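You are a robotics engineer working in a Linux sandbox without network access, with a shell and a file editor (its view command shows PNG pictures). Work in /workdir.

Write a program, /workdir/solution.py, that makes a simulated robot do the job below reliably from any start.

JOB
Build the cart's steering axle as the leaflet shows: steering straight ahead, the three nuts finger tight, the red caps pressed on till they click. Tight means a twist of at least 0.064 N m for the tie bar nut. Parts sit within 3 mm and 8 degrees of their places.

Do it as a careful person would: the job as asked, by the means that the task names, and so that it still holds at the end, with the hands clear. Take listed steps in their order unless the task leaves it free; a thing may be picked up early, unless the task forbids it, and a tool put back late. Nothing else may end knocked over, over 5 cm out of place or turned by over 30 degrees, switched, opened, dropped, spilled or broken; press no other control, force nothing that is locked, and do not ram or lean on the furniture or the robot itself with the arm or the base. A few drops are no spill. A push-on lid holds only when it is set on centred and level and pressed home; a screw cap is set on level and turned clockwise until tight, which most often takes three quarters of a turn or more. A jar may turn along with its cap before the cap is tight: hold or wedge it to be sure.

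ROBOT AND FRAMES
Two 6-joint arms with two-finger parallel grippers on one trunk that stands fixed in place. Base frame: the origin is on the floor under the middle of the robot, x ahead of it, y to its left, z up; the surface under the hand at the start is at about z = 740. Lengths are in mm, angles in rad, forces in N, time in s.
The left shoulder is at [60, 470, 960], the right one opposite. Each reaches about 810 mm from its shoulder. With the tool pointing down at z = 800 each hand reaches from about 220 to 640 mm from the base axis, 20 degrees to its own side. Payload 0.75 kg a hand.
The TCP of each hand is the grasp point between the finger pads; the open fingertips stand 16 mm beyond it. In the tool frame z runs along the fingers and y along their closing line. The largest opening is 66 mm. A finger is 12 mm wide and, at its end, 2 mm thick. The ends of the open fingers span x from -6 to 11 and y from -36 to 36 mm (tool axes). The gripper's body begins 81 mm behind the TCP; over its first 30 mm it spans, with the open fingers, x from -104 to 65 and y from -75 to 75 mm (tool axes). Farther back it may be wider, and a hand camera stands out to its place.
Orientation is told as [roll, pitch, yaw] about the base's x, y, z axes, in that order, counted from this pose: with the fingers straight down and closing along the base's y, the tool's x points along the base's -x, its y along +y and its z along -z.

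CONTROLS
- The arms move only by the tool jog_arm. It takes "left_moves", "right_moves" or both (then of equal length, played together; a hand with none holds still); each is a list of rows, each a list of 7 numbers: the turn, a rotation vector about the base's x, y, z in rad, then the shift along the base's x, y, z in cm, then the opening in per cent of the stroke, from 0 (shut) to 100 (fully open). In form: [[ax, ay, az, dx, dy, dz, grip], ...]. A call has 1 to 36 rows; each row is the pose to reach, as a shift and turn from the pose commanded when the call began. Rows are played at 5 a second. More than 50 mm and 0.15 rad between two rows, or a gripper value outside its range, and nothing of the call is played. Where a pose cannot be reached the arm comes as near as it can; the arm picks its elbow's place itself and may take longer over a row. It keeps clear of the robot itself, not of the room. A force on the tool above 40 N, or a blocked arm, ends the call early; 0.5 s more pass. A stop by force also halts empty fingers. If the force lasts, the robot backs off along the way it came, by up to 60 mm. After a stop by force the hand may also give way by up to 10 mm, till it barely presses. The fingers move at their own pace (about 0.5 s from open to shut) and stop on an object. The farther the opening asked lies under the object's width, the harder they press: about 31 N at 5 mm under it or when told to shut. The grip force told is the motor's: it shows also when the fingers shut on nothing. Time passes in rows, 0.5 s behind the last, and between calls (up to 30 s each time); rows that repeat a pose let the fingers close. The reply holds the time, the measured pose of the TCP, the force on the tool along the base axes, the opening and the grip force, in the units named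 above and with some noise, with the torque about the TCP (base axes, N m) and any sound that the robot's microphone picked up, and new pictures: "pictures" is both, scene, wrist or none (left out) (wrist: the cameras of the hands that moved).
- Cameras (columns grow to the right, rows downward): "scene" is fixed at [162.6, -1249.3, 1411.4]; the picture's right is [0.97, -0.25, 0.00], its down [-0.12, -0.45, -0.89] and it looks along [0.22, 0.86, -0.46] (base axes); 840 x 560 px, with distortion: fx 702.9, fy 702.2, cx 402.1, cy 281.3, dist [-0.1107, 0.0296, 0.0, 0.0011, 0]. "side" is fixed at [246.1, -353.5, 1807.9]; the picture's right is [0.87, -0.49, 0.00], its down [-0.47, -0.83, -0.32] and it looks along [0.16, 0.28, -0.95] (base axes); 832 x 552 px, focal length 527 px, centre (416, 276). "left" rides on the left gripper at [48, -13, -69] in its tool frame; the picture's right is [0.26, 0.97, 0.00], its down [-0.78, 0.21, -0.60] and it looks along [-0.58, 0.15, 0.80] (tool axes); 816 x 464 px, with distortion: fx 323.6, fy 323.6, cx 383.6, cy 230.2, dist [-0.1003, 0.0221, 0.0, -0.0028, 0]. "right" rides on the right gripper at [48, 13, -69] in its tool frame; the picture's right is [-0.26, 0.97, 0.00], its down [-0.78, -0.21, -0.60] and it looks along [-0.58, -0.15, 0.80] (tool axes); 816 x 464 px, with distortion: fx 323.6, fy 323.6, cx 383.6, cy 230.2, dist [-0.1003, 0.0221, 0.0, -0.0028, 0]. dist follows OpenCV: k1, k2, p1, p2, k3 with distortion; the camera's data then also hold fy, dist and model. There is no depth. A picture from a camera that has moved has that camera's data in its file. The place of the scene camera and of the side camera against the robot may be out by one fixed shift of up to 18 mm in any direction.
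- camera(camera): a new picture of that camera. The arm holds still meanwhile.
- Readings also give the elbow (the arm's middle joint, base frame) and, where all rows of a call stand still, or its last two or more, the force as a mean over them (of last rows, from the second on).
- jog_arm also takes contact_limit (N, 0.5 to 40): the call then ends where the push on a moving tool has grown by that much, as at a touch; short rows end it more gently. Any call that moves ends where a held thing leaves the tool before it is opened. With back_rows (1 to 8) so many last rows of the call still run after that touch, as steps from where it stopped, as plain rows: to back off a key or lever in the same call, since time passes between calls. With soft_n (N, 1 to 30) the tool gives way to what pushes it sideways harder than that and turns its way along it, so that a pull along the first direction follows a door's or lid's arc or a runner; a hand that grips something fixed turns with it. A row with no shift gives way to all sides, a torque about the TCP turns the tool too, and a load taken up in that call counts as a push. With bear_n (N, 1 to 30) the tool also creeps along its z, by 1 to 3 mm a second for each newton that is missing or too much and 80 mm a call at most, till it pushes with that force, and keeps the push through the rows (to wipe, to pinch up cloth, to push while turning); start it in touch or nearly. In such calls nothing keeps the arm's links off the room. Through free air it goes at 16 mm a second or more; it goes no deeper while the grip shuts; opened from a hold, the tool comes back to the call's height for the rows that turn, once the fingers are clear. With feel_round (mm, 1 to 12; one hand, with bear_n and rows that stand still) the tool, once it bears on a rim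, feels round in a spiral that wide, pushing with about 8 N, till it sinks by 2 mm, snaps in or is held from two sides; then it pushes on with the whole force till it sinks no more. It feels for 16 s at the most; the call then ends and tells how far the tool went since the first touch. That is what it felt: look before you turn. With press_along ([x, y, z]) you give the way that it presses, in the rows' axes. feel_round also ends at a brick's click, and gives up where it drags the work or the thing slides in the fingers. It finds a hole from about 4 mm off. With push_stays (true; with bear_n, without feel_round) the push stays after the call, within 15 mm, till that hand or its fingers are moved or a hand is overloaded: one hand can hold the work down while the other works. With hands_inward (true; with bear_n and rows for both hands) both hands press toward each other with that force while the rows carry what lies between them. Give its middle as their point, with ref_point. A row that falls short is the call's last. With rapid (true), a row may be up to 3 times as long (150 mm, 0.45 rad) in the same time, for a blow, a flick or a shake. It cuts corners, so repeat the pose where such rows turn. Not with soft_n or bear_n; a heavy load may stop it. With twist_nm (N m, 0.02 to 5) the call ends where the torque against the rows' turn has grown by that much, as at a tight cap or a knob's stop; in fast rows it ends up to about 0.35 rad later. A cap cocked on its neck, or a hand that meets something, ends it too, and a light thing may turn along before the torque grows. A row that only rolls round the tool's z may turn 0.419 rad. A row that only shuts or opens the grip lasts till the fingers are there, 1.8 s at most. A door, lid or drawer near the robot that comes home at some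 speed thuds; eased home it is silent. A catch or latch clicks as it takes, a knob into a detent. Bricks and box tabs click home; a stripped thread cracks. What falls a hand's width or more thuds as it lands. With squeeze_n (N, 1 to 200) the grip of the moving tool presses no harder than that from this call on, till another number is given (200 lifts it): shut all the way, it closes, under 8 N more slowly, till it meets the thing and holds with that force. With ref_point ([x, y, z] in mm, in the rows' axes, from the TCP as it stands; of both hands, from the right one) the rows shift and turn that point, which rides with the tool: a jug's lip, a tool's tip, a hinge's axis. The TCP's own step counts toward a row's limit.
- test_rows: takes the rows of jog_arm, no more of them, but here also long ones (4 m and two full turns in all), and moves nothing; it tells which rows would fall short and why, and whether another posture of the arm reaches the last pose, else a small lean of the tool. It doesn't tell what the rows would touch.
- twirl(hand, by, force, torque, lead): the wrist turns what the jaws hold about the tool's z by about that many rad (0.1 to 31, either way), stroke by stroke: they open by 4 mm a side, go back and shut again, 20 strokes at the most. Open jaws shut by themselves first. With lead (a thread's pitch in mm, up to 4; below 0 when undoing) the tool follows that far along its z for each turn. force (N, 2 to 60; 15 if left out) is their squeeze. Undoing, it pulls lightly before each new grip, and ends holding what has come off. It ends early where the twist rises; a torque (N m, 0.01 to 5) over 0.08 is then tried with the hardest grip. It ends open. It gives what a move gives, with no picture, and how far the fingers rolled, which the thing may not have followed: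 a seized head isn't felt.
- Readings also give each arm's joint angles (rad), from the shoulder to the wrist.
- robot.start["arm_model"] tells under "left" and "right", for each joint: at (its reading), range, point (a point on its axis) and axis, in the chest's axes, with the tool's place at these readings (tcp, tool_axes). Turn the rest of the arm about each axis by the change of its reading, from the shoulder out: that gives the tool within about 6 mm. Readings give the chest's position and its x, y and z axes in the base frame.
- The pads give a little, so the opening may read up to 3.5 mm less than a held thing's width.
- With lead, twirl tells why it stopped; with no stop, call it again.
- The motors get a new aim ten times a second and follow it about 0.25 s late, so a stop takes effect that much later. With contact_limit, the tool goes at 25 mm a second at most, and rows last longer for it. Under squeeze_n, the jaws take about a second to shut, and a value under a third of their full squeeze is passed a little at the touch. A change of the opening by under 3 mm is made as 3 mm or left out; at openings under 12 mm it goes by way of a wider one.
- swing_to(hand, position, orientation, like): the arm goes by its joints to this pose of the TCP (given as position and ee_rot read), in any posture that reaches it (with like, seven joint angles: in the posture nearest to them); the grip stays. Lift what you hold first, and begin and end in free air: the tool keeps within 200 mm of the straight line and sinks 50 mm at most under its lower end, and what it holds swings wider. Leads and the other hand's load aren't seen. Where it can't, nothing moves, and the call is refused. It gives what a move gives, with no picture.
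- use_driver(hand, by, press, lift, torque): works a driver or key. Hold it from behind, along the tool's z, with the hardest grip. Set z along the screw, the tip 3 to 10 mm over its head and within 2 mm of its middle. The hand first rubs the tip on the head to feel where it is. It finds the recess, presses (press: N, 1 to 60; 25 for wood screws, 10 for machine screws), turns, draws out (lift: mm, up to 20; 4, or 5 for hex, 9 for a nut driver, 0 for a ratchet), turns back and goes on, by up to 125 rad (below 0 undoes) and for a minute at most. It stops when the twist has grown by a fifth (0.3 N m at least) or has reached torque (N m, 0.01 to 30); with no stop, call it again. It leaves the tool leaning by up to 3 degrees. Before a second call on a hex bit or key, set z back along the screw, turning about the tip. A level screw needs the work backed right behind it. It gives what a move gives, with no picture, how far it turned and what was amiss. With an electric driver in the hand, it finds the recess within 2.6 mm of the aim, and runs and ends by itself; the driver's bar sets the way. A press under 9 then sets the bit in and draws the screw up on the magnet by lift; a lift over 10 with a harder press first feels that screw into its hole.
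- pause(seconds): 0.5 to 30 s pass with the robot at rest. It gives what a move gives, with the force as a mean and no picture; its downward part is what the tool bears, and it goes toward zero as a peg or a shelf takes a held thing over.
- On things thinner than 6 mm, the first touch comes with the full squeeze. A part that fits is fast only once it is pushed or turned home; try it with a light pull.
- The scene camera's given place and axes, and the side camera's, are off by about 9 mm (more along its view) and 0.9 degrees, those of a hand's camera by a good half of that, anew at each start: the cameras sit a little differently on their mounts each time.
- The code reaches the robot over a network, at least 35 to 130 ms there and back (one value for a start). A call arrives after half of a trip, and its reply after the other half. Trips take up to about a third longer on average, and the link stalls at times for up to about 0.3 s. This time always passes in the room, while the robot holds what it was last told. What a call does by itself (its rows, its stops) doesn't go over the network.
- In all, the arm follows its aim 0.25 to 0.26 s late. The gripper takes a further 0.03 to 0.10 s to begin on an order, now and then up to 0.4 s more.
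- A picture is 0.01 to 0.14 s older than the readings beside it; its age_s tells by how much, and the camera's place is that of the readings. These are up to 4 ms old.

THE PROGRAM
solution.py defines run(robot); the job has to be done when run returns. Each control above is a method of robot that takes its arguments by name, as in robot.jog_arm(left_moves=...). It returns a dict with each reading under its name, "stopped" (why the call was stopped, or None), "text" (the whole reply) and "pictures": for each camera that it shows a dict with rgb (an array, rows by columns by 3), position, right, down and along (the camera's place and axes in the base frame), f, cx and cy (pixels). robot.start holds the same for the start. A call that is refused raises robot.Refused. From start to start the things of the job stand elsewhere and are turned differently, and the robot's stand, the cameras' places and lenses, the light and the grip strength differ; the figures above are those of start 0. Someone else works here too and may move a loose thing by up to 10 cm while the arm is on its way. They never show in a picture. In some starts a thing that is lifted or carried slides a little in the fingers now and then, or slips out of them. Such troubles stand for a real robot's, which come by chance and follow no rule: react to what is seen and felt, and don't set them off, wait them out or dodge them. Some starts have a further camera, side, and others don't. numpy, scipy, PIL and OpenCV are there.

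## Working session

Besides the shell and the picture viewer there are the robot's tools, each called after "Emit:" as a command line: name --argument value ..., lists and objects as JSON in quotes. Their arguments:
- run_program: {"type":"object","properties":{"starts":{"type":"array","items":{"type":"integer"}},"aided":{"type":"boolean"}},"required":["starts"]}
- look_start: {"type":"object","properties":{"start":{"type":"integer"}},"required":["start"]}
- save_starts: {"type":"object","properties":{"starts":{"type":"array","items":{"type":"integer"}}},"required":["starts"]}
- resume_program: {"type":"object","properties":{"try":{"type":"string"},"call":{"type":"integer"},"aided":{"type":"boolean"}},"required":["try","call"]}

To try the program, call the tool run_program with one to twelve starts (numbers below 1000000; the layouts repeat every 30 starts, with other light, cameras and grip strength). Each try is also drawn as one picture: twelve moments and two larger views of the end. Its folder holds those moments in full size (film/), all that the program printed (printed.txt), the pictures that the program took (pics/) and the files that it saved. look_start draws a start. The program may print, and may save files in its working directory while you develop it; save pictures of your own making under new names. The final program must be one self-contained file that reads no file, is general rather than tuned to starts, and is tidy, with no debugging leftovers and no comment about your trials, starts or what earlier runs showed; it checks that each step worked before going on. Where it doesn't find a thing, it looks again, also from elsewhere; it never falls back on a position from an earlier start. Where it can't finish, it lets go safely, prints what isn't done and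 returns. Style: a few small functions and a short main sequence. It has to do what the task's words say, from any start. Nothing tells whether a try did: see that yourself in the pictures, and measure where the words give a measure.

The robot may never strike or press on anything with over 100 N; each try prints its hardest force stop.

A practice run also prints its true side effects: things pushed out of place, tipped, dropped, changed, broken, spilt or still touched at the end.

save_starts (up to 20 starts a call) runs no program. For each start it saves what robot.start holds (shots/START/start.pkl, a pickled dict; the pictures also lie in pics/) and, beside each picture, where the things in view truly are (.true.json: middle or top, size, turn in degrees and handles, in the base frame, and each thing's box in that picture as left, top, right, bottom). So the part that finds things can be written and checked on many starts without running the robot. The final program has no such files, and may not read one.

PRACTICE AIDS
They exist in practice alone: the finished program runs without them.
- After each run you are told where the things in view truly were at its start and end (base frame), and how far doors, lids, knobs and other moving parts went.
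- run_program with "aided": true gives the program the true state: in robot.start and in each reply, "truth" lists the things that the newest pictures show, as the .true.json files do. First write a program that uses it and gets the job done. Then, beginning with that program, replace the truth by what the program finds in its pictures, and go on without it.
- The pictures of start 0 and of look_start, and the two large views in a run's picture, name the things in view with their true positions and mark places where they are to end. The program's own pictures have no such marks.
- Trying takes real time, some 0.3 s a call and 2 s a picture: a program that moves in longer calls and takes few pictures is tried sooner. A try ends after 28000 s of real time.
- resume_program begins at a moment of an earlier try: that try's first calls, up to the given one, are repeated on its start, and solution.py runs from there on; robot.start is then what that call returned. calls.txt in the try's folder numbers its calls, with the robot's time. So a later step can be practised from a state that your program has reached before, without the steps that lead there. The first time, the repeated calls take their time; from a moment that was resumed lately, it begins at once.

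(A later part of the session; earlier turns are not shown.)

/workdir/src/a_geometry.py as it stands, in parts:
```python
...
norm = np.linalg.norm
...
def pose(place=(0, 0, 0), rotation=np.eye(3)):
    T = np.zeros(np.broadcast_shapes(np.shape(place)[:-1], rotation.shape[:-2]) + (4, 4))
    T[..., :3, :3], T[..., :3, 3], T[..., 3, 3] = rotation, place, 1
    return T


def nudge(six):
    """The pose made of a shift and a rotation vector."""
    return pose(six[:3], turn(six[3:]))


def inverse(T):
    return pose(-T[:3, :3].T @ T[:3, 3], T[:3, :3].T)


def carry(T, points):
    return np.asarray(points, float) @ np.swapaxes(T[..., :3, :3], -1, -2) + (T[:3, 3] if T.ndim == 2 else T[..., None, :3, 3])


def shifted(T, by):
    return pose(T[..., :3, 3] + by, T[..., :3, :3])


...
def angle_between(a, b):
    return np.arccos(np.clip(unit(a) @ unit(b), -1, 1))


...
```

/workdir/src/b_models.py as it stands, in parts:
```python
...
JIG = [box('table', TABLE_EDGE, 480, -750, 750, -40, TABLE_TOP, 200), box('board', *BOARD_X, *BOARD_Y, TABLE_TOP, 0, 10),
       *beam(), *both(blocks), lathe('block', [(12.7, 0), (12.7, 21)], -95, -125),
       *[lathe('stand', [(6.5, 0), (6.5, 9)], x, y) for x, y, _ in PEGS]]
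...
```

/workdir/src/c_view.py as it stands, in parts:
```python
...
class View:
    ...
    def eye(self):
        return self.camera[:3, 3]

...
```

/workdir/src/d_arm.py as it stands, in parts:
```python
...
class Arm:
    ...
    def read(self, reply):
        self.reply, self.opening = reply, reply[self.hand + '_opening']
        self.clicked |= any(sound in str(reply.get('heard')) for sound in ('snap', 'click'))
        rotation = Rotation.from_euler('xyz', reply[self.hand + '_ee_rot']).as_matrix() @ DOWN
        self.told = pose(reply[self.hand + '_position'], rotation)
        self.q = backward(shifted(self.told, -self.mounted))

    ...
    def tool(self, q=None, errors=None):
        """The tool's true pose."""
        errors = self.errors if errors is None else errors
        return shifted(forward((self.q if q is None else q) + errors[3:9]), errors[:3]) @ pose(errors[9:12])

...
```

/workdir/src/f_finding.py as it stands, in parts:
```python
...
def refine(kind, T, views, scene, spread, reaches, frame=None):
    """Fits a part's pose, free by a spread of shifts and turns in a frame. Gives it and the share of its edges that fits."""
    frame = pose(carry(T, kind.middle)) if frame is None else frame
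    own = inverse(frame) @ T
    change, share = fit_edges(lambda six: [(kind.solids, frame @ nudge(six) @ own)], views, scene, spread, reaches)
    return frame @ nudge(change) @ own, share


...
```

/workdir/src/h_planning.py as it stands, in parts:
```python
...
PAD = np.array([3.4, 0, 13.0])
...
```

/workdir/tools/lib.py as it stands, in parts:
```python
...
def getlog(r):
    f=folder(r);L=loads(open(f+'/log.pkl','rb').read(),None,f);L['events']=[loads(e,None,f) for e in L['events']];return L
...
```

```bash
cd /workdir && cat /tmp/y1.py; cat src/e_*; cat src/d_*
```

```text
exec(open('/workdir/tools/lib.py').read())
for r in sys.argv[1:]:
    rows={'left':[],'right':[]};t=time.time()
    for e in getlog(r)['events']:
        if e[1]=='held' and e[2] in (CAP,SPACER,COLLAR):
            _,tag,kind,T,(v,),parts,i=e
            if len(rows[v.hand])>=9: continue
            scene=[(JIG,np.eye(4))]+[(p.kind.solids,p.pose) for j,p in enumerate(parts) if j!=i]
            pad=v.tool@pose(PAD)
            f=max((refine(kind,pad@nudge((0,y,0,0,0,0))@inverse(pad)@T,[v],scene,[2,2.5,1.2,.02,.1,.02],(14,8,4,2.5),pad) for y in (0,-1.5,1.5)),key=lambda f:f[1])
            y0=carry(inverse(v.tool)@T,kind.middle)[1];y=carry(inverse(v.tool)@f[0],kind.middle)[1]
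            rows[v.hand].append((y0,y,f[1]))
    b=getstate(r)
    for a in b.arms:
        R=np.array(rows[a.hand]).reshape(-1,3)
        print(r,a.hand[0],'finger',a.errors[9:12].round(1),'cam',a.errors[12:15].round(1),'y',R[:,1].round(1),'share',R[:,2].round(1).mean().round(2) if len(R) else '',flush=True)
# ---------------------------------------------------------------- finding the jig and the arms' errors

ERROR_SPREAD = np.array([30, 30, 10] + [0.06] + [0.04] * 5 + [0.6] * 3 + [5] * 3 + [0.008] * 3)


def find_beam(view):
    """The pose at which the beam's dark shape lies in a picture."""
    cell, half = 3.0, 110
    ground = (np.mgrid[-half:half + 1, -half:half + 1] * cell).reshape(2, -1).T
    points = np.c_[ground, np.full(len(ground), 12.0)]
    pixels = view.pixels(points)
    seen = view.inside(pixels) & np.isinf(cast(view.eye, unit(points - view.eye), view.fingers)[0])
    dark = TESTS['black'](*view.colours(pixels.reshape(2 * half + 1, -1, 2))) > 0
    image, best = ((dark - 0.1) * seen.reshape(dark.shape)).astype('f4'), (0, np.eye(4))
    for yaw in np.arange(-0.3, 0.31, 0.04):
        ahead, y = ((np.mgrid[-66:67, -70:71] * cell).transpose(1, 2, 0) @ turn(Z * yaw)[:2, :2]).transpose(2, 0, 1)
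        x, y = abs(ahead), abs(y)
        tube, tabs = (x < 13) & (y < 165), (x > 15) & (x < 50) & (abs(y - 85) < 16)
        around = (x < 60) & (y < 195) & ((x > 25) | (y > 180)) & ((x > 54) | (abs(y - 85) > 26))
        bar = (abs(ahead - 152) < 25) & (y < 150)
        shape = (tube + 2.0 * tabs - around + 0.4 * bar).astype('f4')
        scores = cv2.filter2D(image, -1, shape, borderType=cv2.BORDER_CONSTANT) / shape.clip(0).sum()
        if scores.max() > best[0]:
            best = scores.max(), pose((*ground[scores.argmax()], 0), turn(Z * yaw))
    return best[1]


def fit_errors(arm, views, prior, reaches):
    """Fits the arm's errors to the edges of the jig and of its own fingers. Gives the share that fits in each view."""
    for reach in reaches:
        found = []
        for view in views:
            arm.place_view(view)
            scene = [(JIG, np.eye(4))]
            view_reach = reach if view is views[-1] or reach < 4 else 4
            found.append((view.edges(JIG, np.eye(4), scene, view_reach),
                          [view.edges(solids[:1], T, scene, 1.5 * view_reach) for solids, T in view.fingers]))

        def misses(errors):
            parts = []
            for view, (jig, tips) in zip(views, found):
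                camera, tool = arm.camera(view, errors), arm.tool(view.q, errors)
                parts.append(view.misses(jig, np.eye(4), camera))
                parts += [0.4 * view.misses(tip, tool @ pose(Y * side * view.opening / 2), camera) for side, tip in zip(FINGERS, tips)]
            return np.concatenate(parts)
        arm.errors = solve(misses, arm.errors, prior, ERROR_SPREAD, max(reach / 3, 0.6), 5)[0]
    for view in views:
        arm.place_view(view)
    return np.array([(abs(view.misses(jig, np.eye(4))) < 1.2).sum() / max(len(jig[0]), 50) for view, (jig, _) in zip(views, found)])
# ---------------------------------------------------------------- the arms

UPPER_ARM, FOREARM, HAND = 305.94, 300.0, 200.0
LOWEST = np.array([-2.9, -1.2, 0.45, -1.9, 0.35, -2.9])
HIGHEST = np.array([2.9, 1.39, 2.7, 1.9, 2.1, 2.9])
FRICTION = np.array([1.5, 12.0, 5.5, 2.0, 2.5, 1.5]) / 1000
SAG = np.array([0, 12.0, 5.0, 0, 5.0, 0]) / 1000
STROKE, EMPTY = 66.0, 0.8


def forward(q):
    """The tool's pose from the shoulder at one set of joint angles, or at many."""
    waist, lift, bend, twist, pitch, roll = q.T[..., None]
    upper = turn(Z * waist) @ turn(Y * lift)
    forearm = upper @ turn(Y * bend)
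    tool = forearm @ turn(Z * twist) @ turn(Y * pitch) @ turn(Z * roll)
    return pose(upper[..., 2] * UPPER_ARM + forearm[..., 2] * FOREARM + tool[..., 2] * HAND, tool)


def backward(T):
    """The joint angles for one tool pose from the shoulder, or for many."""
    x, y, z = np.moveaxis(T[..., :3, 3] - HAND * T[..., :3, 2], -1, 0)
    waist = np.arctan2(y, x)
    bend = np.arccos(np.clip((x * x + y * y + z * z - UPPER_ARM ** 2 - FOREARM ** 2) / (2 * UPPER_ARM * FOREARM), -1, 0.93))
    lift = np.arctan2(np.hypot(x, y), z) - np.arctan2(FOREARM * np.sin(bend), UPPER_ARM + FOREARM * np.cos(bend))
    forearm = Rotation.from_euler('ZY', np.stack([waist, lift + bend], -1).reshape(-1, 2)).as_matrix()
    M = np.swapaxes(forearm, -1, -2).reshape(T[..., :3, :3].shape) @ T[..., :3, :3]
    return np.stack([waist, lift, bend, np.arctan2(M[..., 1, 2], M[..., 0, 2]), np.arccos(np.clip(M[..., 2, 2], -1, 1)),
                     np.arctan2(M[..., 2, 1], -M[..., 2, 0])], -1)


def gap(T, goal):
    """The shift and the turn from a pose to a goal."""
    return np.r_[goal[:3, 3] - T[:3, 3], turn_of(goal[:3, :3] @ T[:3, :3].T)]


def hand_points(width):
    """Points on the outside of a hand that is this far open, in the tool's frame."""
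    return np.vstack([BODY_SKIN] + [(FINGER_SKIN + Y * width / 2) * (1, side, 1) for side in FINGERS])


def clears_deck(q):
    """Whether the hand keeps off the deck on which the arms stand."""
    points = carry(forward(q), hand_points(50))
    return ((points[..., 0] > 125) | (points[..., 2] > -104)).all(-1)


class Arm:
    """An arm with its camera. Its errors are the shoulder's place and the offsets of joints, fingers and camera."""

    def __init__(self, robot, hand):
        self.robot, self.hand, self.side = robot, hand, 1 if hand == 'left' else -1
        self.mounted = np.add(robot.start['chest position'], robot.start['arm_model'][hand]['point'][1])
        self.errors = self.nominal = np.r_[self.mounted - (430, 0, 752), np.zeros(15)]
        self.width, self.slack, self.lead, self.parked = STROKE, np.zeros(6), -SAG, False
        self.load, self.held, self.clicked, self.aims, self.shunned = None, None, False, [], []
        self.read(robot.start)
        self.mount = self.look().mount
        self.anchor()

    def read(self, reply):
        self.reply, self.opening = reply, reply[self.hand + '_opening']
        self.clicked |= any(sound in str(reply.get('heard')) for sound in ('snap', 'click'))
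        rotation = Rotation.from_euler('xyz', reply[self.hand + '_ee_rot']).as_matrix() @ DOWN
        self.told = pose(reply[self.hand + '_position'], rotation)
        self.q = backward(shifted(self.told, -self.mounted))

    def anchor(self):
        """Commands the pose in which the arm stands as a whole, so that the rows that follow count from it exactly."""
        self.command = self.q + self.lead + FRICTION * self.slack
        T = shifted(forward(self.command), self.mounted)
        orientation = Rotation.from_matrix(T[:3, :3] @ DOWN).as_euler('xyz')
        with contextlib.suppress(self.robot.Refused):
            self.read(self.robot.swing_to(hand=self.hand, position=T[:3, 3].tolist(), orientation=orientation.tolist(),
                                          like=self.reply[self.hand + '_joint angles']))

    @property
    def shoulder(self):
        return self.errors[:3]

    @property
    def push(self):
        """The upward force on the tool."""
        return self.reply[self.hand + '_force'][2]

    @property
    def touches(self):
        return abs(self.push) > 4.5

    @property
    def carried(self):
        return self.tool() @ self.held

    def holds(self, width):
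        return width - 4 < self.opening < width + 3

    def tool(self, q=None, errors=None):
        """The tool's true pose."""
        errors = self.errors if errors is None else errors
        return shifted(forward((self.q if q is None else q) + errors[3:9]), errors[:3]) @ pose(errors[9:12])

    def joints(self, T):
        """The readings at which the tool truly has this pose."""
        return backward(pose(-self.shoulder) @ T @ pose(-self.errors[9:12])) - self.errors[3:9]

    def reaches(self, T):
        q = self.joints(T)
        return ((q > LOWEST) & (q < HIGHEST)).all(-1) & clears_deck(q)

    def dislike(self, tools):
        """How much these poses resemble those of attempts that have failed."""
        return sum(np.exp(-norm((tools - T)[:, :2, 3] / 30, axis=1) ** 2 - norm((tools - T)[:, :3, :3] / 0.45, axis=(1, 2)) ** 2)
                   for T in self.shunned)

    def slope(self, held):
        """How a held frame shifts and turns with each joint."""
        now = self.tool() @ held
        return np.array([gap(now, self.tool(self.q + step) @ held) for step in np.eye(6) * 1e-4]).T * 1e4

    def camera(self, view, errors=None):
        errors = self.errors if errors is None else errors
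        return self.tool(view.q, errors) @ view.mount @ nudge(errors[12:])

    def place_view(self, view):
        view.camera, view.tool = self.camera(view), self.tool(view.q)
        view.fingers = [(FINGERS[side], view.tool @ pose(Y * side * view.opening / 2)) for side in FINGERS]

    def hand_points(self, width=None):
        """Points on the outside of the hand and of what it holds, in the tool's frame."""
        points = hand_points(self.width if width is None else width)
        return points if self.load is None else np.vstack([points, carry(self.held, self.load.kind.skin)])

    def look(self):
        """The picture of the last reply, or else a new one."""
        if self.hand not in self.reply['pictures']:
            self.play([self.command], pictures='wrist')
        picture = self.reply['pictures'][self.hand]
        axes = Rotation.from_matrix(np.array([picture['right'], picture['down'], picture['along']]).T).as_matrix()
        view = View(picture, self.q, self.opening, inverse(self.told) @ pose(picture['position'], axes))
        self.place_view(view)
        return view

    def play(self, commands, **options):
        """Plays joint commands as rows."""
        start = forward(self.command)
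        return self.send([gap(start, forward(command)) for command in commands], commands[-1], **options)

    def roll(self, by, shift=0 * Z, step=0.4, **options):
        """Rolls the hand round its own axis, while it creeps by a shift."""
        start, shares = forward(self.command), np.linspace(0, 1, int(max(abs(by) / step, norm(shift) / 1.8)) + 2)[1:]
        end, self.slack[5] = shifted(start @ pose(rotation=turn(Z * by)), shift), np.sign(by)
        return self.send(np.outer(shares, np.r_[shift, by * start[:3, 2]]), backward(end), **options)

    def send(self, steps, command, **options):
        """Plays shifts and turns that end at a joint command. Tells whether nothing stopped them."""
        rows = [[*step[3:], *step[:3] / 10, 100 * self.width / STROKE] for step in steps]
        self.read(self.robot.jog_arm(**{self.hand + '_moves': np.array(rows).tolist()}, **options))
        self.command, self.parked = command, False
        whole = not self.reply['stopped'] and not any('out of reach' in key for key in self.reply)
        if not whole:
            self.anchor()
        return whole

    def follow(self, path, picture=False, touch=False):
        """Moves through joint readings. The commands lead by the friction, and by the sag as it was last seen in free air."""
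        commands, last = [self.command], self.q
        for q in path:
            self.slack, last = np.clip(self.slack + (q - last) / 0.001, -1, 1), q
            command = q + self.lead + FRICTION * self.slack
            poses = forward(np.linspace(commands[-1], command, 7))
            steps = 6 * np.array([gap(a, b) for a, b in zip(poses, poses[1:])])
            count = int(max(norm(steps[:, :3], axis=1).max() / 45, norm(steps[:, 3:], axis=1).max() / 0.135)) + 1
            commands += list(np.linspace(commands[-1], command, count + 1)[1:])
        commands = commands[1:]
        while len(commands) > 22:
            if not self.play(commands[:22]):
                return False
            commands = commands[22:]
        whole = self.play(commands + commands[-1:], **({'pictures': 'wrist'} if picture else {}))
        if not touch and not self.touches:
            self.lead = self.command - self.q - FRICTION * self.slack
        return whole

    def line(self, start, goal, step):
        """Joint readings along a straight line."""
        way = gap(start, goal)
        shares = np.linspace(0, 1, int(max(norm(way[:3]) / step, norm(way[3:]) / 0.1)) + 2)[1:]
        return [self.joints(pose(start[:3, 3] + way[:3] * s, turn(way[3:] * s) @ start[:3, :3])) for s in shares]

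    def slide(self, goal, step=10.0, **options):
        return self.follow(self.line(self.tool(), goal, step), **options)

    def trim(self, goal, held=np.eye(4), tolerance=0.6, tries=3):
        """Brings a held frame over its goal by small moves, mostly of the wrist, which has little friction."""
        weights, costs = np.diag([10, 10, 2, 60, 60, 200.0]), np.diag([40, 400, 400, 40, 40, 40.0])
        for _ in range(tries):
            miss = gap(self.tool() @ held, goal)
            if norm(miss[:2]) < tolerance and abs(miss[2]) < 1.5 and abs(miss[5]) < tolerance / 60 or self.push > 4.5 and miss[2] < 0:
                break
            slope = weights @ self.slope(held)
            step = np.linalg.solve(slope.T @ slope + costs ** 2, slope.T @ weights @ miss)
            self.follow([self.q + 0.85 * step])

    def bear(self, force):
        """Bears straight down on what the hand touches."""
        self.play([self.command] * 12, bear_n=force, press_along=[0, 0, -1])

    def rise(self, height, **options):
        return self.slide(shifted(self.tool(), Z * height), **options)

    def grip(self, width, **options):
        self.width = float(np.clip(width, 0, STROKE))
        self.play([self.command] * 4, **options)
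```

```bash
cd /workdir && cat tools/lib.py; cat tools/ev.py | head -50; grep -n "def refine" -A42 src/f_*
```

```text
import glob,pickle,sys,time,os
for _f in sorted(glob.glob('/workdir/src/*.py')): exec(compile(open(_f).read(),_f,'exec'))
np.set_printoptions(precision=2,suppress=True,linewidth=200)
def draw(v,Es,s=1,gamma=.6):
    im=cv2.resize((255*(v.rgb[...,::-1]/255.)**gamma).astype('uint8'),None,fx=s,fy=s,interpolation=cv2.INTER_CUBIC)
    for (own,n,pl,f),T in Es:
      for a,b,k in zip(v.pixels(carry(T,own)),v.distort(pl),f):
        a=tuple(((a+.5)*s-.5).round().astype(int))
        if k: cv2.line(im,a,tuple(((b+.5)*s-.5).round().astype(int)),(0,0,255))
        cv2.circle(im,a,0 if s<3 else 1,(0,255,0) if k else (255,0,255),-1)
    return im[::-1,::-1].copy()
def tile(ims,path='/workdir/v/a.png',width=1700):
    rows=[[]]
    for i in ims:
        if rows[-1] and sum(a.shape[1] for a in rows[-1])+i.shape[1]>width: rows.append([])
        rows[-1].append(i)
    W=max(sum(i.shape[1] for i in r) for r in rows);out=[]
    for r in rows:
        H=max(i.shape[0] for i in r);a=np.hstack([np.pad(i,((0,H-len(i)),(0,0),(0,0))) for i in r]);out.append(np.pad(a,((0,2),(0,W-a.shape[1]),(0,0))))
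    cv2.imwrite(path,np.vstack(out))
def dataset(run,hand,tags=('view',)):
    d=pickle.load(open(f'/workdir/runs/{run}/log.pkl','rb'))
    class R: start={**d['log'][0],'arm_model':d['model']}
    arm=Arm(R,hand);V=[]
    for e in d['log']:
        if e['hand']==hand and e['tag'] in tags and 'img' in e:
            arm.read({**e,'pictures':{hand:{**e['cam'],'rgb':cv2.imread(f'/workdir/runs/{run}/'+e['img'])[...,::-1]}}});V.append(arm.look())
    return arm,V
RUNS=['006_start0','007_start13','007_start22','007_start34','007_start47']
import json
def truth(n):
    th={}
    for f in sorted(glob.glob(f'/workdir/shots/{n%30}/pics/*.true.json')):
        for t in json.load(open(f))['things']: th[t['name'],tuple(t['centre'])]=t
    o=np.array([t['centre'] for t in th.values() if t['name']=='steering tie bar'][0])-[151,0,16]
    return [{**t,'p':np.array(t['centre'])-o} for t in th.values()]
def calibrated(run):
    E=pickle.load(open('/workdir/v/errs.pkl','rb'));out=[]
    for hand in('left','right'):
        arm,V=dataset(run,hand);arm.errors=E[run,hand]
        for v in V: arm.place_view(v)
        out+=V
    return out
def sees(v,p,m=15): return bool(v.inside(v.pixels(p),m)) and np.isinf(cast(v.eye,unit(p+np.array([[0,0,0],[12,0,0],[-12,0,0],[0,12,0],[0,-12,0]])-v.eye),v.fingers)[0]).all()
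def crop(v,p,r=20,n=120):
    u=v.pixels(p);k=r*323/carry(inverse(v.camera),p)[2]/n*2
    M=np.array([[-k,0,u[0]+k*n/2],[0,-k,u[1]+k*n/2]])
    return cv2.warpAffine((v.rgb*v.balance()).clip(0,255).astype('uint8')[...,::-1],M,(n,n),flags=cv2.INTER_CUBIC|cv2.WARP_INVERSE_MAP)
def sweep(V,P,n=12,q=50):
    mid=P.reshape(-1,3).mean(0);st=[]
    for v in sorted(V,key=lambda v:norm(v.eye-mid)):
        u=v.pixels(P);ok=v.inside(u)&(norm(v.flat(P),axis=-1)<1.8)
        if ok.mean()<.15: continue
        s=P[::4,::4];free=np.isinf(cast(v.eye,unit(s.reshape(-1,3)-v.eye),v.fingers)[0]).reshape(s.shape[:2])
        ok&=cv2.resize(cv2.erode(free.astype('uint8'),np.ones((3,3))),P.shape[1::-1],interpolation=0)>0
        if ok.mean()<.15: continue
        st.append(np.where(ok[...,None],v.sample(v.rgb,u)*v.balance(),np.nan).astype('f4'))
        if len(st)>=n: break
    st=np.sort(np.array(st),0);k=(np.isfinite(st).sum(0,keepdims=True)-1).clip(0)*q//100
    return np.nan_to_num(np.take_along_axis(st,k,0)[0]).clip(0,255).astype('uint8')[...,::-1].copy()
def top(V,x0,x1,y0,y1,z,s,T=np.eye(4),tick=20,gamma=1,**k):
    A,B=np.meshgrid(np.arange(x1,x0,-1/s),np.arange(y1,y0,-1/s),indexing='ij')
    im=(255*(sweep(V,carry(T,np.stack([A,B,0*A+z],-1)),**k)/255.)**gamma).astype('uint8')
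    for x in range(-(-x0//tick)*tick,x1,tick): cv2.line(im,(0,int((x1-x)*s)),(8,int((x1-x)*s)),(0,255,0));cv2.putText(im,str(x),(9,int((x1-x)*s)+4),0,.35,(255,0,0))
    for y in range(-(-y0//tick)*tick,y1,tick): cv2.line(im,(int((y1-y)*s),0),(int((y1-y)*s),8),(0,255,0));cv2.putText(im,str(y),(int((y1-y)*s)-10,18),0,.35,(255,0,0))
    return im
def overlay(v,kind,T,scene,r=None,n=240,reach=2.5):
    p=carry(T,kind.middle);u=v.pixels(p);k=(r or kind.radius*1.4)*323/carry(inverse(v.camera),p)[2]/n*2
    M=np.array([[-k,0,u[0]+k*n/2],[0,-k,u[1]+k*n/2]])
    im=cv2.warpAffine((255*((v.rgb*v.balance()).clip(0,255)/255)**.7).astype('uint8')[...,::-1],M,(n,n),flags=cv2.INTER_CUBIC|cv2.WARP_INVERSE_MAP)
    own,nn,pl,f=v.edges(kind.solids,T,scene+[(kind.solids,T)],reach);to=lambda a:tuple(((M[:,2]-a)/k).round().astype(int))
    for a,b,g in zip(v.pixels(carry(T,own)),v.distort(pl),f):
        if g: cv2.line(im,to(a),to(b),(0,0,255))
        cv2.circle(im,to(a),1,(0,255,0) if g else (255,0,255),-1)
    return im
exec(open('/workdir/tools/hooks.py').read().replace('CALL0','0'))
def folder(r): return sorted(glob.glob(f'/workdir/runs/{r}*'),key=lambda p:(len(p),p))[0]
def getlog(r):
    f=folder(r);L=loads(open(f+'/log.pkl','rb').read(),None,f);L['events']=[loads(e,None,f) for e in L['events']];return L
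def getstate(r,n=None):
    f=folder(r);return loads(open(f+f'/state_{n:04d}.pkl' if n else sorted(glob.glob(f+'/state_*'))[0],'rb').read(),None,f)
def surveyed(r): return [e[2] for e in getlog(r)['events'] if e[1]=='survey'][0]
_PF={}
def picfile(f,call,hand):
    if f not in _PF:
        L=loads(open(f+'/log.pkl','rb').read(),None,f);cs=[c[0] for c in L['calls'] if c[1]=='camera' or 'pictures' in c[2]]
        fs=[p for p in sorted(glob.glob(f+'/pics/*.png'),key=lambda p:int(os.path.basename(p).split('_')[0])) if 'left' in p or 'right' in p]
        _PF[f]=dict(zip(cs[::-1],fs[::-1]))
    return _PF[f].get(call,f+f'/pics/000_{hand}.png')
def joints_log(r,hand,a,b):
    L=getlog(r);arm=[x for x in getstate(r).arms if x.hand==hand][0];out=[]
    for n,name,k,o in L['calls']:
        arm.read(o);out.append((n,k,arm.q.copy(),arm.tool(),o))
    return arm,[x for x in out if a<=x[0]<=b]
def commands_log(r,hand):
    arm,J=joints_log(r,hand,0,1e9);cmd=forward([a for a in getstate(r).arms if a.hand==hand][0].command);out=[]
    for n,k,q,T,o in J:
        if hand+'_moves' in k:
            C=backward(np.array([pose(cmd[:3,3]+np.array(r[3:6])*10,turn(r[:3])@cmd[:3,:3]) for r in k[hand+'_moves']]));cmd=forward(C[-1])
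            if o['stopped']: cmd=forward(q)
            out.append((n,C,q,T,o))
    return arm,out
"""ev.py RUN TAG[,TAG] [first last] [-k kind] [-e]: overlays of logged events"""
exec(open('/workdir/tools/lib.py').read())
a=sys.argv[1:];ev='-e' in a;kd=a[a.index('-k')+1] if '-k' in a else '';n=int(a[a.index('-n')+1]) if '-n' in a else 200
lo,hi=(int(a[2]),int(a[3])) if len(a)>3 and a[2].isdigit() else (0,1e9)
ims=[]
for r in a[0].split(','):
  for e in getlog(r)['events']:
    if e[1] in a[1].split(',') and lo<=e[0]<=hi and kd in e[2].name:
        _,tag,kind,T,views,parts,i=e;scene=[(JIG,np.eye(4))]+[(p.kind.solids,p.pose) for j,p in enumerate(parts) if j!=i]
        for v in views:
            im=overlay(v,kind,T,scene,r=kind.radius*(1.8 if kind.turns>1 else 1.1),n=n if kind.turns>1 else 2*n);cv2.putText(im,f'{r[-2:]} {e[0]} {tag}',(2,12),0,.4,(255,255,255));ims.append(im)
            if ev:
                P=Patch(v,carry(T,kind.middle),kind.radius*1.8,scene);x=P.channels.transpose(1,2,0).clip(0,255).astype('uint8')[...,::-1]
                y=np.repeat(((P.evidence(kind.colour)+1)*127).astype('uint8')[...,None],3,2);ims.append(cv2.resize(np.vstack([x,y]),(len(im)//2,len(im))))
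tile(ims)
158:def refine(kind, T, views, scene, spread, reaches, frame=None):
159-    """Fits a part's pose, free by a spread of shifts and turns in a frame. Gives it and the share of its edges that fits."""
160-    frame = pose(carry(T, kind.middle)) if frame is None else frame
161-    own = inverse(frame) @ T
162-    change, share = fit_edges(lambda six: [(kind.solids, frame @ nudge(six) @ own)], views, scene, spread, reaches)
163-    return frame @ nudge(change) @ own, share
164-
165-
166-def flipped(kind, T):
167-    return T @ pose(Z * kind.height, turn(X * np.pi))
168-
169-
170-def hollowness(T, views):
171-    """How much darker the middle of a cap's lower face looks than its rim, in the views that show that face."""
172-    values = []
173-    for view in views:
174-        if unit(T[:3, 3] - view.eye) @ T[:3, 2] > 0.25:
175-            rings = np.array([np.c_[circle(0, 0, radius), np.zeros(32)] for radius in (4.5, 8.6)])
176-            inner, outer = view.colours(view.pixels(carry(T, rings)))[0]
177-            values.append(1 - np.percentile(inner, 25) / max(np.median(outer), 1))
178-    return values
179-
180-
181-def shows_nylon(T, views):
182-    """Whether a nut's top face has a ring that is greener than the brass inside and outside of it."""
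183-    offsets, best = np.mgrid[-1.5:1.6:0.3, -1.5:1.6:0.3, 0:1].reshape(3, -1, 1).transpose(1, 2, 0), 0
184-    rings = np.vstack([np.c_[circle(0, 0, radius, 24), np.full(24, NUT.height)] + offsets for radius in (2.9, 4.3, 5.6)])
185-    for view in views:
186-        if unit(view.eye - T[:3, 3]) @ T[:3, 2] > 0.45:
187-            colours = view.sample(view.rgb, view.pixels(carry(T, rings))) * view.balance() + 3
188-            inner, ring, outer = np.split(colours[..., 1] / colours[..., 0], 3)
189-            best = max(best, np.median(ring - np.maximum(inner, outer), 1).max())
190-    return best > 0.033
191-
192-
193-def right_way_round(kind, T, views):
194-    """Settles which end of a round part is which."""
195-    other = flipped(kind, T)
196-    if kind is CAP:
197-        votes = [value - 0.2 for value in hollowness(T, views)] + [0.2 - value for value in hollowness(other, views)]
198-        return T if sum(votes) >= 0 else other
199-    return other if kind.even and T[2, 2] < 0 else T
200-
```

```bash
cd /workdir && cat > /tmp/y2.py <<'E'
exec(open('/workdir/tools/lib.py').read())
def pih(kind,T,view,scene,sy,ys):
    pad, best = view.tool @ pose(PAD), (T, -1)
    spread, pivots = [2, sy, 1.2, 0.02, 0.1 if kind.turns > 6 else 0.03, 0.02], (0, -0.3, 0.3, -0.6, 0.6) if kind.turns > 6 else (0,)
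    starts = [[pad @ nudge((0,y,0,0,0,0)) @ inverse(pad) @ T for y in ys]]+[[pad @ nudge((x, 0, z, 0, pivot, 0)) @ inverse(pad) @ T for pivot in pivots] for z in (0, 2.5, -2.5) for x in (0, -2.5, 2.5)]
    for k,group in enumerate(starts):
        for start in group:
            found = refine(kind, start, [view], scene, spread, (14, 8, 4, 2.5), pad)
            best = found if found[1] > best[1] + 0.12 else best
            if best[1] > 0.6: return best
        if best[1] > 0.45 and k: break
    return best
for r in sys.argv[1:]:
    rows=[]
    for e in getlog(r)['events']:
        if e[1]=='held' and e[2].turns>1:
            _,tag,kind,T,(v,),parts,i=e
            scene=[(JIG,np.eye(4))]+[(p.kind.solids,p.pose) for j,p in enumerate(parts) if j!=i]
            H=inverse(v.tool)@T
            if angle_between(T[:3,2],Z)>0.3 and angle_between(T[:3,2],Z)<1.2 : pass
            y0=carry(H,kind.middle)[1]
            S=v.tool@shifted(H,-Y*y0)
            o=[]
            for sy,ys in ((0.6,()),(1.3,()),(1.0,(0,-1.8,1.8))):
                F,s=pih(kind,S,v,scene,sy,ys);G=inverse(v.tool)@F
                o+=[s,carry(G,kind.middle)[1],norm((carry(G,kind.middle)-carry(H,kind.middle))[::2]),np.degrees(angle_between(G[:3,2],H[:3,2]))]
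            rows.append((v.hand,kind.name,e[0],o))
    for hand in('left','right'):
        for kn in sorted({x[1] for x in rows}):
            R=np.array([x[3] for x in rows if x[0]==hand and x[1]==kn])
            if len(R): print(r[-3:],hand[0],kn[:7].ljust(7),str(len(R)).rjust(2),' | '.join('s%.2f y%+.1f sd%.1f d%.1f a%4.1f'%(R[:,k].mean(),R[:,k+1].mean(),R[:,k+1].std(),R[:,k+2].mean(),R[:,k+3].mean()) for k in (0,4,8)),flush=True)
E
(timeout 550 python3 /tmp/y2.py 030_start95 030_start100 > /tmp/y2a.txt 2>&1 &) ; timeout 550 python3 /tmp/y2.py 030_start108 030_start114 > /tmp/y2b.txt 2>&1; sleep 20; cat /tmp/y2a.txt /tmp/y2b.txt
```

```text
t95 l nut      2 s0.57 y-0.2 sd0.1 d0.3 a 0.1 | s0.58 y-0.3 sd0.1 d0.2 a 0.1 | s0.57 y-0.3 sd0.1 d0.2 a 0.1
t95 l red cap  3 s0.78 y-0.3 sd0.2 d0.1 a 0.2 | s0.78 y-0.3 sd0.2 d0.1 a 0.2 | s0.78 y-0.3 sd0.2 d0.1 a 0.2
t95 l spacer   4 s0.62 y-0.3 sd0.1 d0.2 a 0.5 | s0.62 y-0.4 sd0.1 d0.2 a 0.4 | s0.62 y-0.4 sd0.1 d0.2 a 0.4
t95 l thrust   5 s0.59 y+0.1 sd0.1 d0.3 a 0.4 | s0.59 y+0.2 sd0.1 d0.2 a 0.4 | s0.59 y+0.2 sd0.1 d0.2 a 0.4
t95 l washer   3 s0.64 y-0.1 sd0.1 d0.1 a 0.3 | s0.64 y-0.1 sd0.1 d0.1 a 0.4 | s0.63 y-0.1 sd0.1 d0.1 a 0.4
t95 r drawbar  2 s0.54 y-1.1 sd0.3 d0.5 a 0.6 | s0.65 y-1.4 sd0.4 d0.2 a 0.6 | s0.64 y-1.4 sd0.5 d0.2 a 0.7
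t95 r nut      7 s0.45 y-0.1 sd0.2 d0.2 a 0.1 | s0.50 y-0.6 sd0.9 d0.8 a 0.1 | s0.58 y-1.3 sd0.8 d0.8 a 0.1
t95 r red cap 12 s0.46 y-0.7 sd0.5 d0.8 a 7.4 | s0.58 y-1.4 sd0.6 d0.6 a 1.0 | s0.60 y-1.4 sd0.7 d0.7 a 2.1
t95 r spacer   8 s0.51 y-0.5 sd0.5 d1.7 a 5.5 | s0.60 y-0.9 sd0.8 d1.4 a 9.0 | s0.60 y-0.7 sd1.2 d1.2 a11.3
t95 r thrust   3 s0.73 y-1.7 sd0.1 d0.2 a 0.2 | s0.78 y-1.9 sd0.1 d0.1 a 0.2 | s0.78 y-1.8 sd0.1 d0.1 a 0.2
t95 r washer   7 s0.53 y-1.0 sd0.4 d0.5 a 1.2 | s0.58 y-1.3 sd0.3 d0.2 a 1.0 | s0.56 y-1.3 sd0.3 d0.2 a 1.0
100 l nut      2 s0.66 y-0.1 sd0.1 d0.5 a 0.1 | s0.65 y-0.1 sd0.2 d0.8 a 0.1 | s0.64 y-0.2 sd0.1 d0.5 a 0.1
100 l red cap  4 s0.71 y+0.0 sd0.2 d0.4 a 1.4 | s0.70 y+0.0 sd0.3 d0.4 a 1.3 | s0.71 y+0.0 sd0.3 d0.4 a 1.3
100 l spacer   4 s0.66 y-0.5 sd0.1 d0.1 a 0.7 | s0.66 y-0.5 sd0.1 d0.1 a 0.7 | s0.66 y-0.5 sd0.1 d0.1 a 0.7
100 l thrust   2 s0.59 y-0.0 sd0.1 d0.3 a 0.6 | s0.57 y-0.0 sd0.1 d0.3 a 0.6 | s0.58 y-0.0 sd0.1 d0.3 a 0.7
100 l washer   5 s0.69 y-0.2 sd0.2 d0.1 a 0.2 | s0.70 y-0.2 sd0.2 d0.1 a 0.2 | s0.70 y-0.2 sd0.2 d0.1 a 0.2
100 r drawbar  2 s0.90 y+0.5 sd0.0 d0.2 a 0.5 | s0.90 y+0.5 sd0.0 d0.1 a 0.5 | s0.90 y+0.5 sd0.0 d0.1 a 0.5
100 r nut      7 s0.63 y-0.0 sd0.4 d0.4 a 0.2 | s0.63 y+0.0 sd0.5 d0.3 a 0.1 | s0.63 y+0.0 sd0.5 d0.3 a 0.1
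100 r red cap  2 s0.73 y+0.2 sd0.1 d0.4 a 1.0 | s0.73 y+0.2 sd0.1 d0.4 a 1.1 | s0.73 y+0.2 sd0.1 d0.4 a 1.1
100 r spacer   4 s0.81 y+0.5 sd0.1 d0.1 a 0.3 | s0.82 y+0.5 sd0.1 d0.1 a 0.2 | s0.82 y+0.5 sd0.1 d0.1 a 0.2
100 r thrust   7 s0.78 y+0.4 sd0.2 d0.2 a 0.2 | s0.78 y+0.5 sd0.2 d0.1 a 0.1 | s0.78 y+0.5 sd0.2 d0.1 a 0.1
100 r washer   7 s0.61 y+0.4 sd0.2 d0.2 a 0.7 | s0.61 y+0.4 sd0.2 d0.3 a 0.7 | s0.61 y+0.4 sd0.2 d0.2 a 0.7
108 l nut      2 s0.54 y+0.3 sd0.1 d1.6 a 0.2 | s0.41 y-1.3 sd0.2 d0.8 a 0.1 | s0.46 y+1.2 sd1.5 d0.5 a 0.1
108 l red cap  5 s0.61 y+0.2 sd0.2 d0.1 a 0.2 | s0.65 y+0.5 sd0.5 d0.8 a 0.2 | s0.63 y+0.3 sd0.3 d0.1 a 0.1
108 l spacer   3 s0.70 y+0.3 sd0.1 d0.2 a 0.2 | s0.70 y+0.3 sd0.1 d0.1 a 0.3 | s0.70 y+0.3 sd0.1 d0.2 a 0.2
108 l thrust   7 s0.65 y+0.2 sd0.3 d0.3 a 1.1 | s0.66 y+0.2 sd0.4 d0.3 a 1.0 | s0.65 y+0.2 sd0.4 d0.3 a 1.0
108 l washer   3 s0.59 y+0.3 sd0.2 d0.2 a 0.2 | s0.59 y+0.3 sd0.2 d0.2 a 0.2 | s0.59 y+0.3 sd0.2 d0.2 a 0.2
108 r drawbar  2 s0.72 y+1.3 sd0.1 d0.4 a 1.0 | s0.73 y+1.4 sd0.1 d0.4 a 1.2 | s0.74 y+1.4 sd0.1 d0.4 a 1.2
108 r nut      5 s0.57 y+0.5 sd0.2 d0.6 a 0.1 | s0.59 y+0.7 sd0.4 d0.4 a 0.1 | s0.58 y+0.6 sd0.3 d0.4 a 0.1
108 r red cap  6 s0.58 y+0.7 sd0.6 d0.4 a 0.5 | s0.66 y+0.9 sd0.7 d0.3 a 0.9 | s0.67 y+0.9 sd0.7 d0.4 a 0.9
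108 r spacer   6 s0.60 y+1.0 sd0.5 d0.9 a 8.8 | s0.65 y+1.4 sd0.3 d0.1 a 0.3 | s0.65 y+1.4 sd0.3 d0.1 a 0.3
108 r thrust   2 s0.85 y+1.3 sd0.2 d0.2 a 0.3 | s0.86 y+1.4 sd0.2 d0.2 a 0.3 | s0.86 y+1.4 sd0.2 d0.2 a 0.2
108 r washer   7 s0.61 y+0.8 sd0.3 d0.3 a 0.4 | s0.64 y+1.0 sd0.4 d0.1 a 0.3 | s0.63 y+0.9 sd0.4 d0.1 a 0.3
114 l nut      4 s0.52 y-0.3 sd0.1 d0.5 a 0.1 | s0.52 y-0.4 sd0.1 d0.4 a 0.1 | s0.53 y-0.3 sd0.1 d0.4 a 0.1
114 l red cap  3 s0.72 y-0.1 sd0.2 d0.1 a 0.3 | s0.73 y-0.1 sd0.2 d0.1 a 0.4 | s0.73 y-0.1 sd0.2 d0.1 a 0.4
114 l spacer   5 s0.63 y-0.1 sd0.5 d0.3 a 0.4 | s0.64 y-0.1 sd0.6 d0.3 a 0.4 | s0.64 y-0.1 sd0.6 d0.3 a 0.4
114 l thrust   5 s0.78 y+0.5 sd0.3 d0.6 a 1.0 | s0.79 y+0.5 sd0.3 d0.6 a 0.9 | s0.79 y+0.5 sd0.3 d0.6 a 1.0
114 l washer   5 s0.62 y-0.2 sd0.1 d0.3 a 0.5 | s0.62 y-0.2 sd0.1 d0.2 a 0.5 | s0.62 y-0.2 sd0.1 d0.2 a 0.5
114 r drawbar  3 s0.69 y+0.2 sd0.2 d0.2 a 0.5 | s0.69 y+0.2 sd0.2 d0.2 a 0.5 | s0.69 y+0.2 sd0.2 d0.2 a 0.6
114 r nut      7 s0.48 y+0.3 sd0.2 d0.4 a 0.1 | s0.51 y+0.5 sd0.4 d0.4 a 0.1 | s0.51 y+0.6 sd0.5 d0.4 a 0.1
114 r red cap  4 s0.75 y+0.3 sd0.1 d0.1 a 0.4 | s0.75 y+0.3 sd0.1 d0.1 a 0.5 | s0.75 y+0.3 sd0.1 d0.1 a 0.5
114 r spacer   5 s0.73 y+0.3 sd0.2 d0.2 a 0.2 | s0.74 y+0.4 sd0.2 d0.2 a 0.2 | s0.73 y+0.4 sd0.2 d0.2 a 0.2
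114 r thrust   2 s0.84 y+0.4 sd0.0 d0.1 a 0.4 | s0.84 y+0.4 sd0.0 d0.1 a 0.4 | s0.84 y+0.4 sd0.0 d0.1 a 0.4
114 r washer   7 s0.65 y+0.1 sd0.1 d0.2 a 0.3 | s0.65 y+0.1 sd0.1 d0.2 a 0.3 | s0.65 y+0.1 sd0.1 d0.2 a 0.3
```

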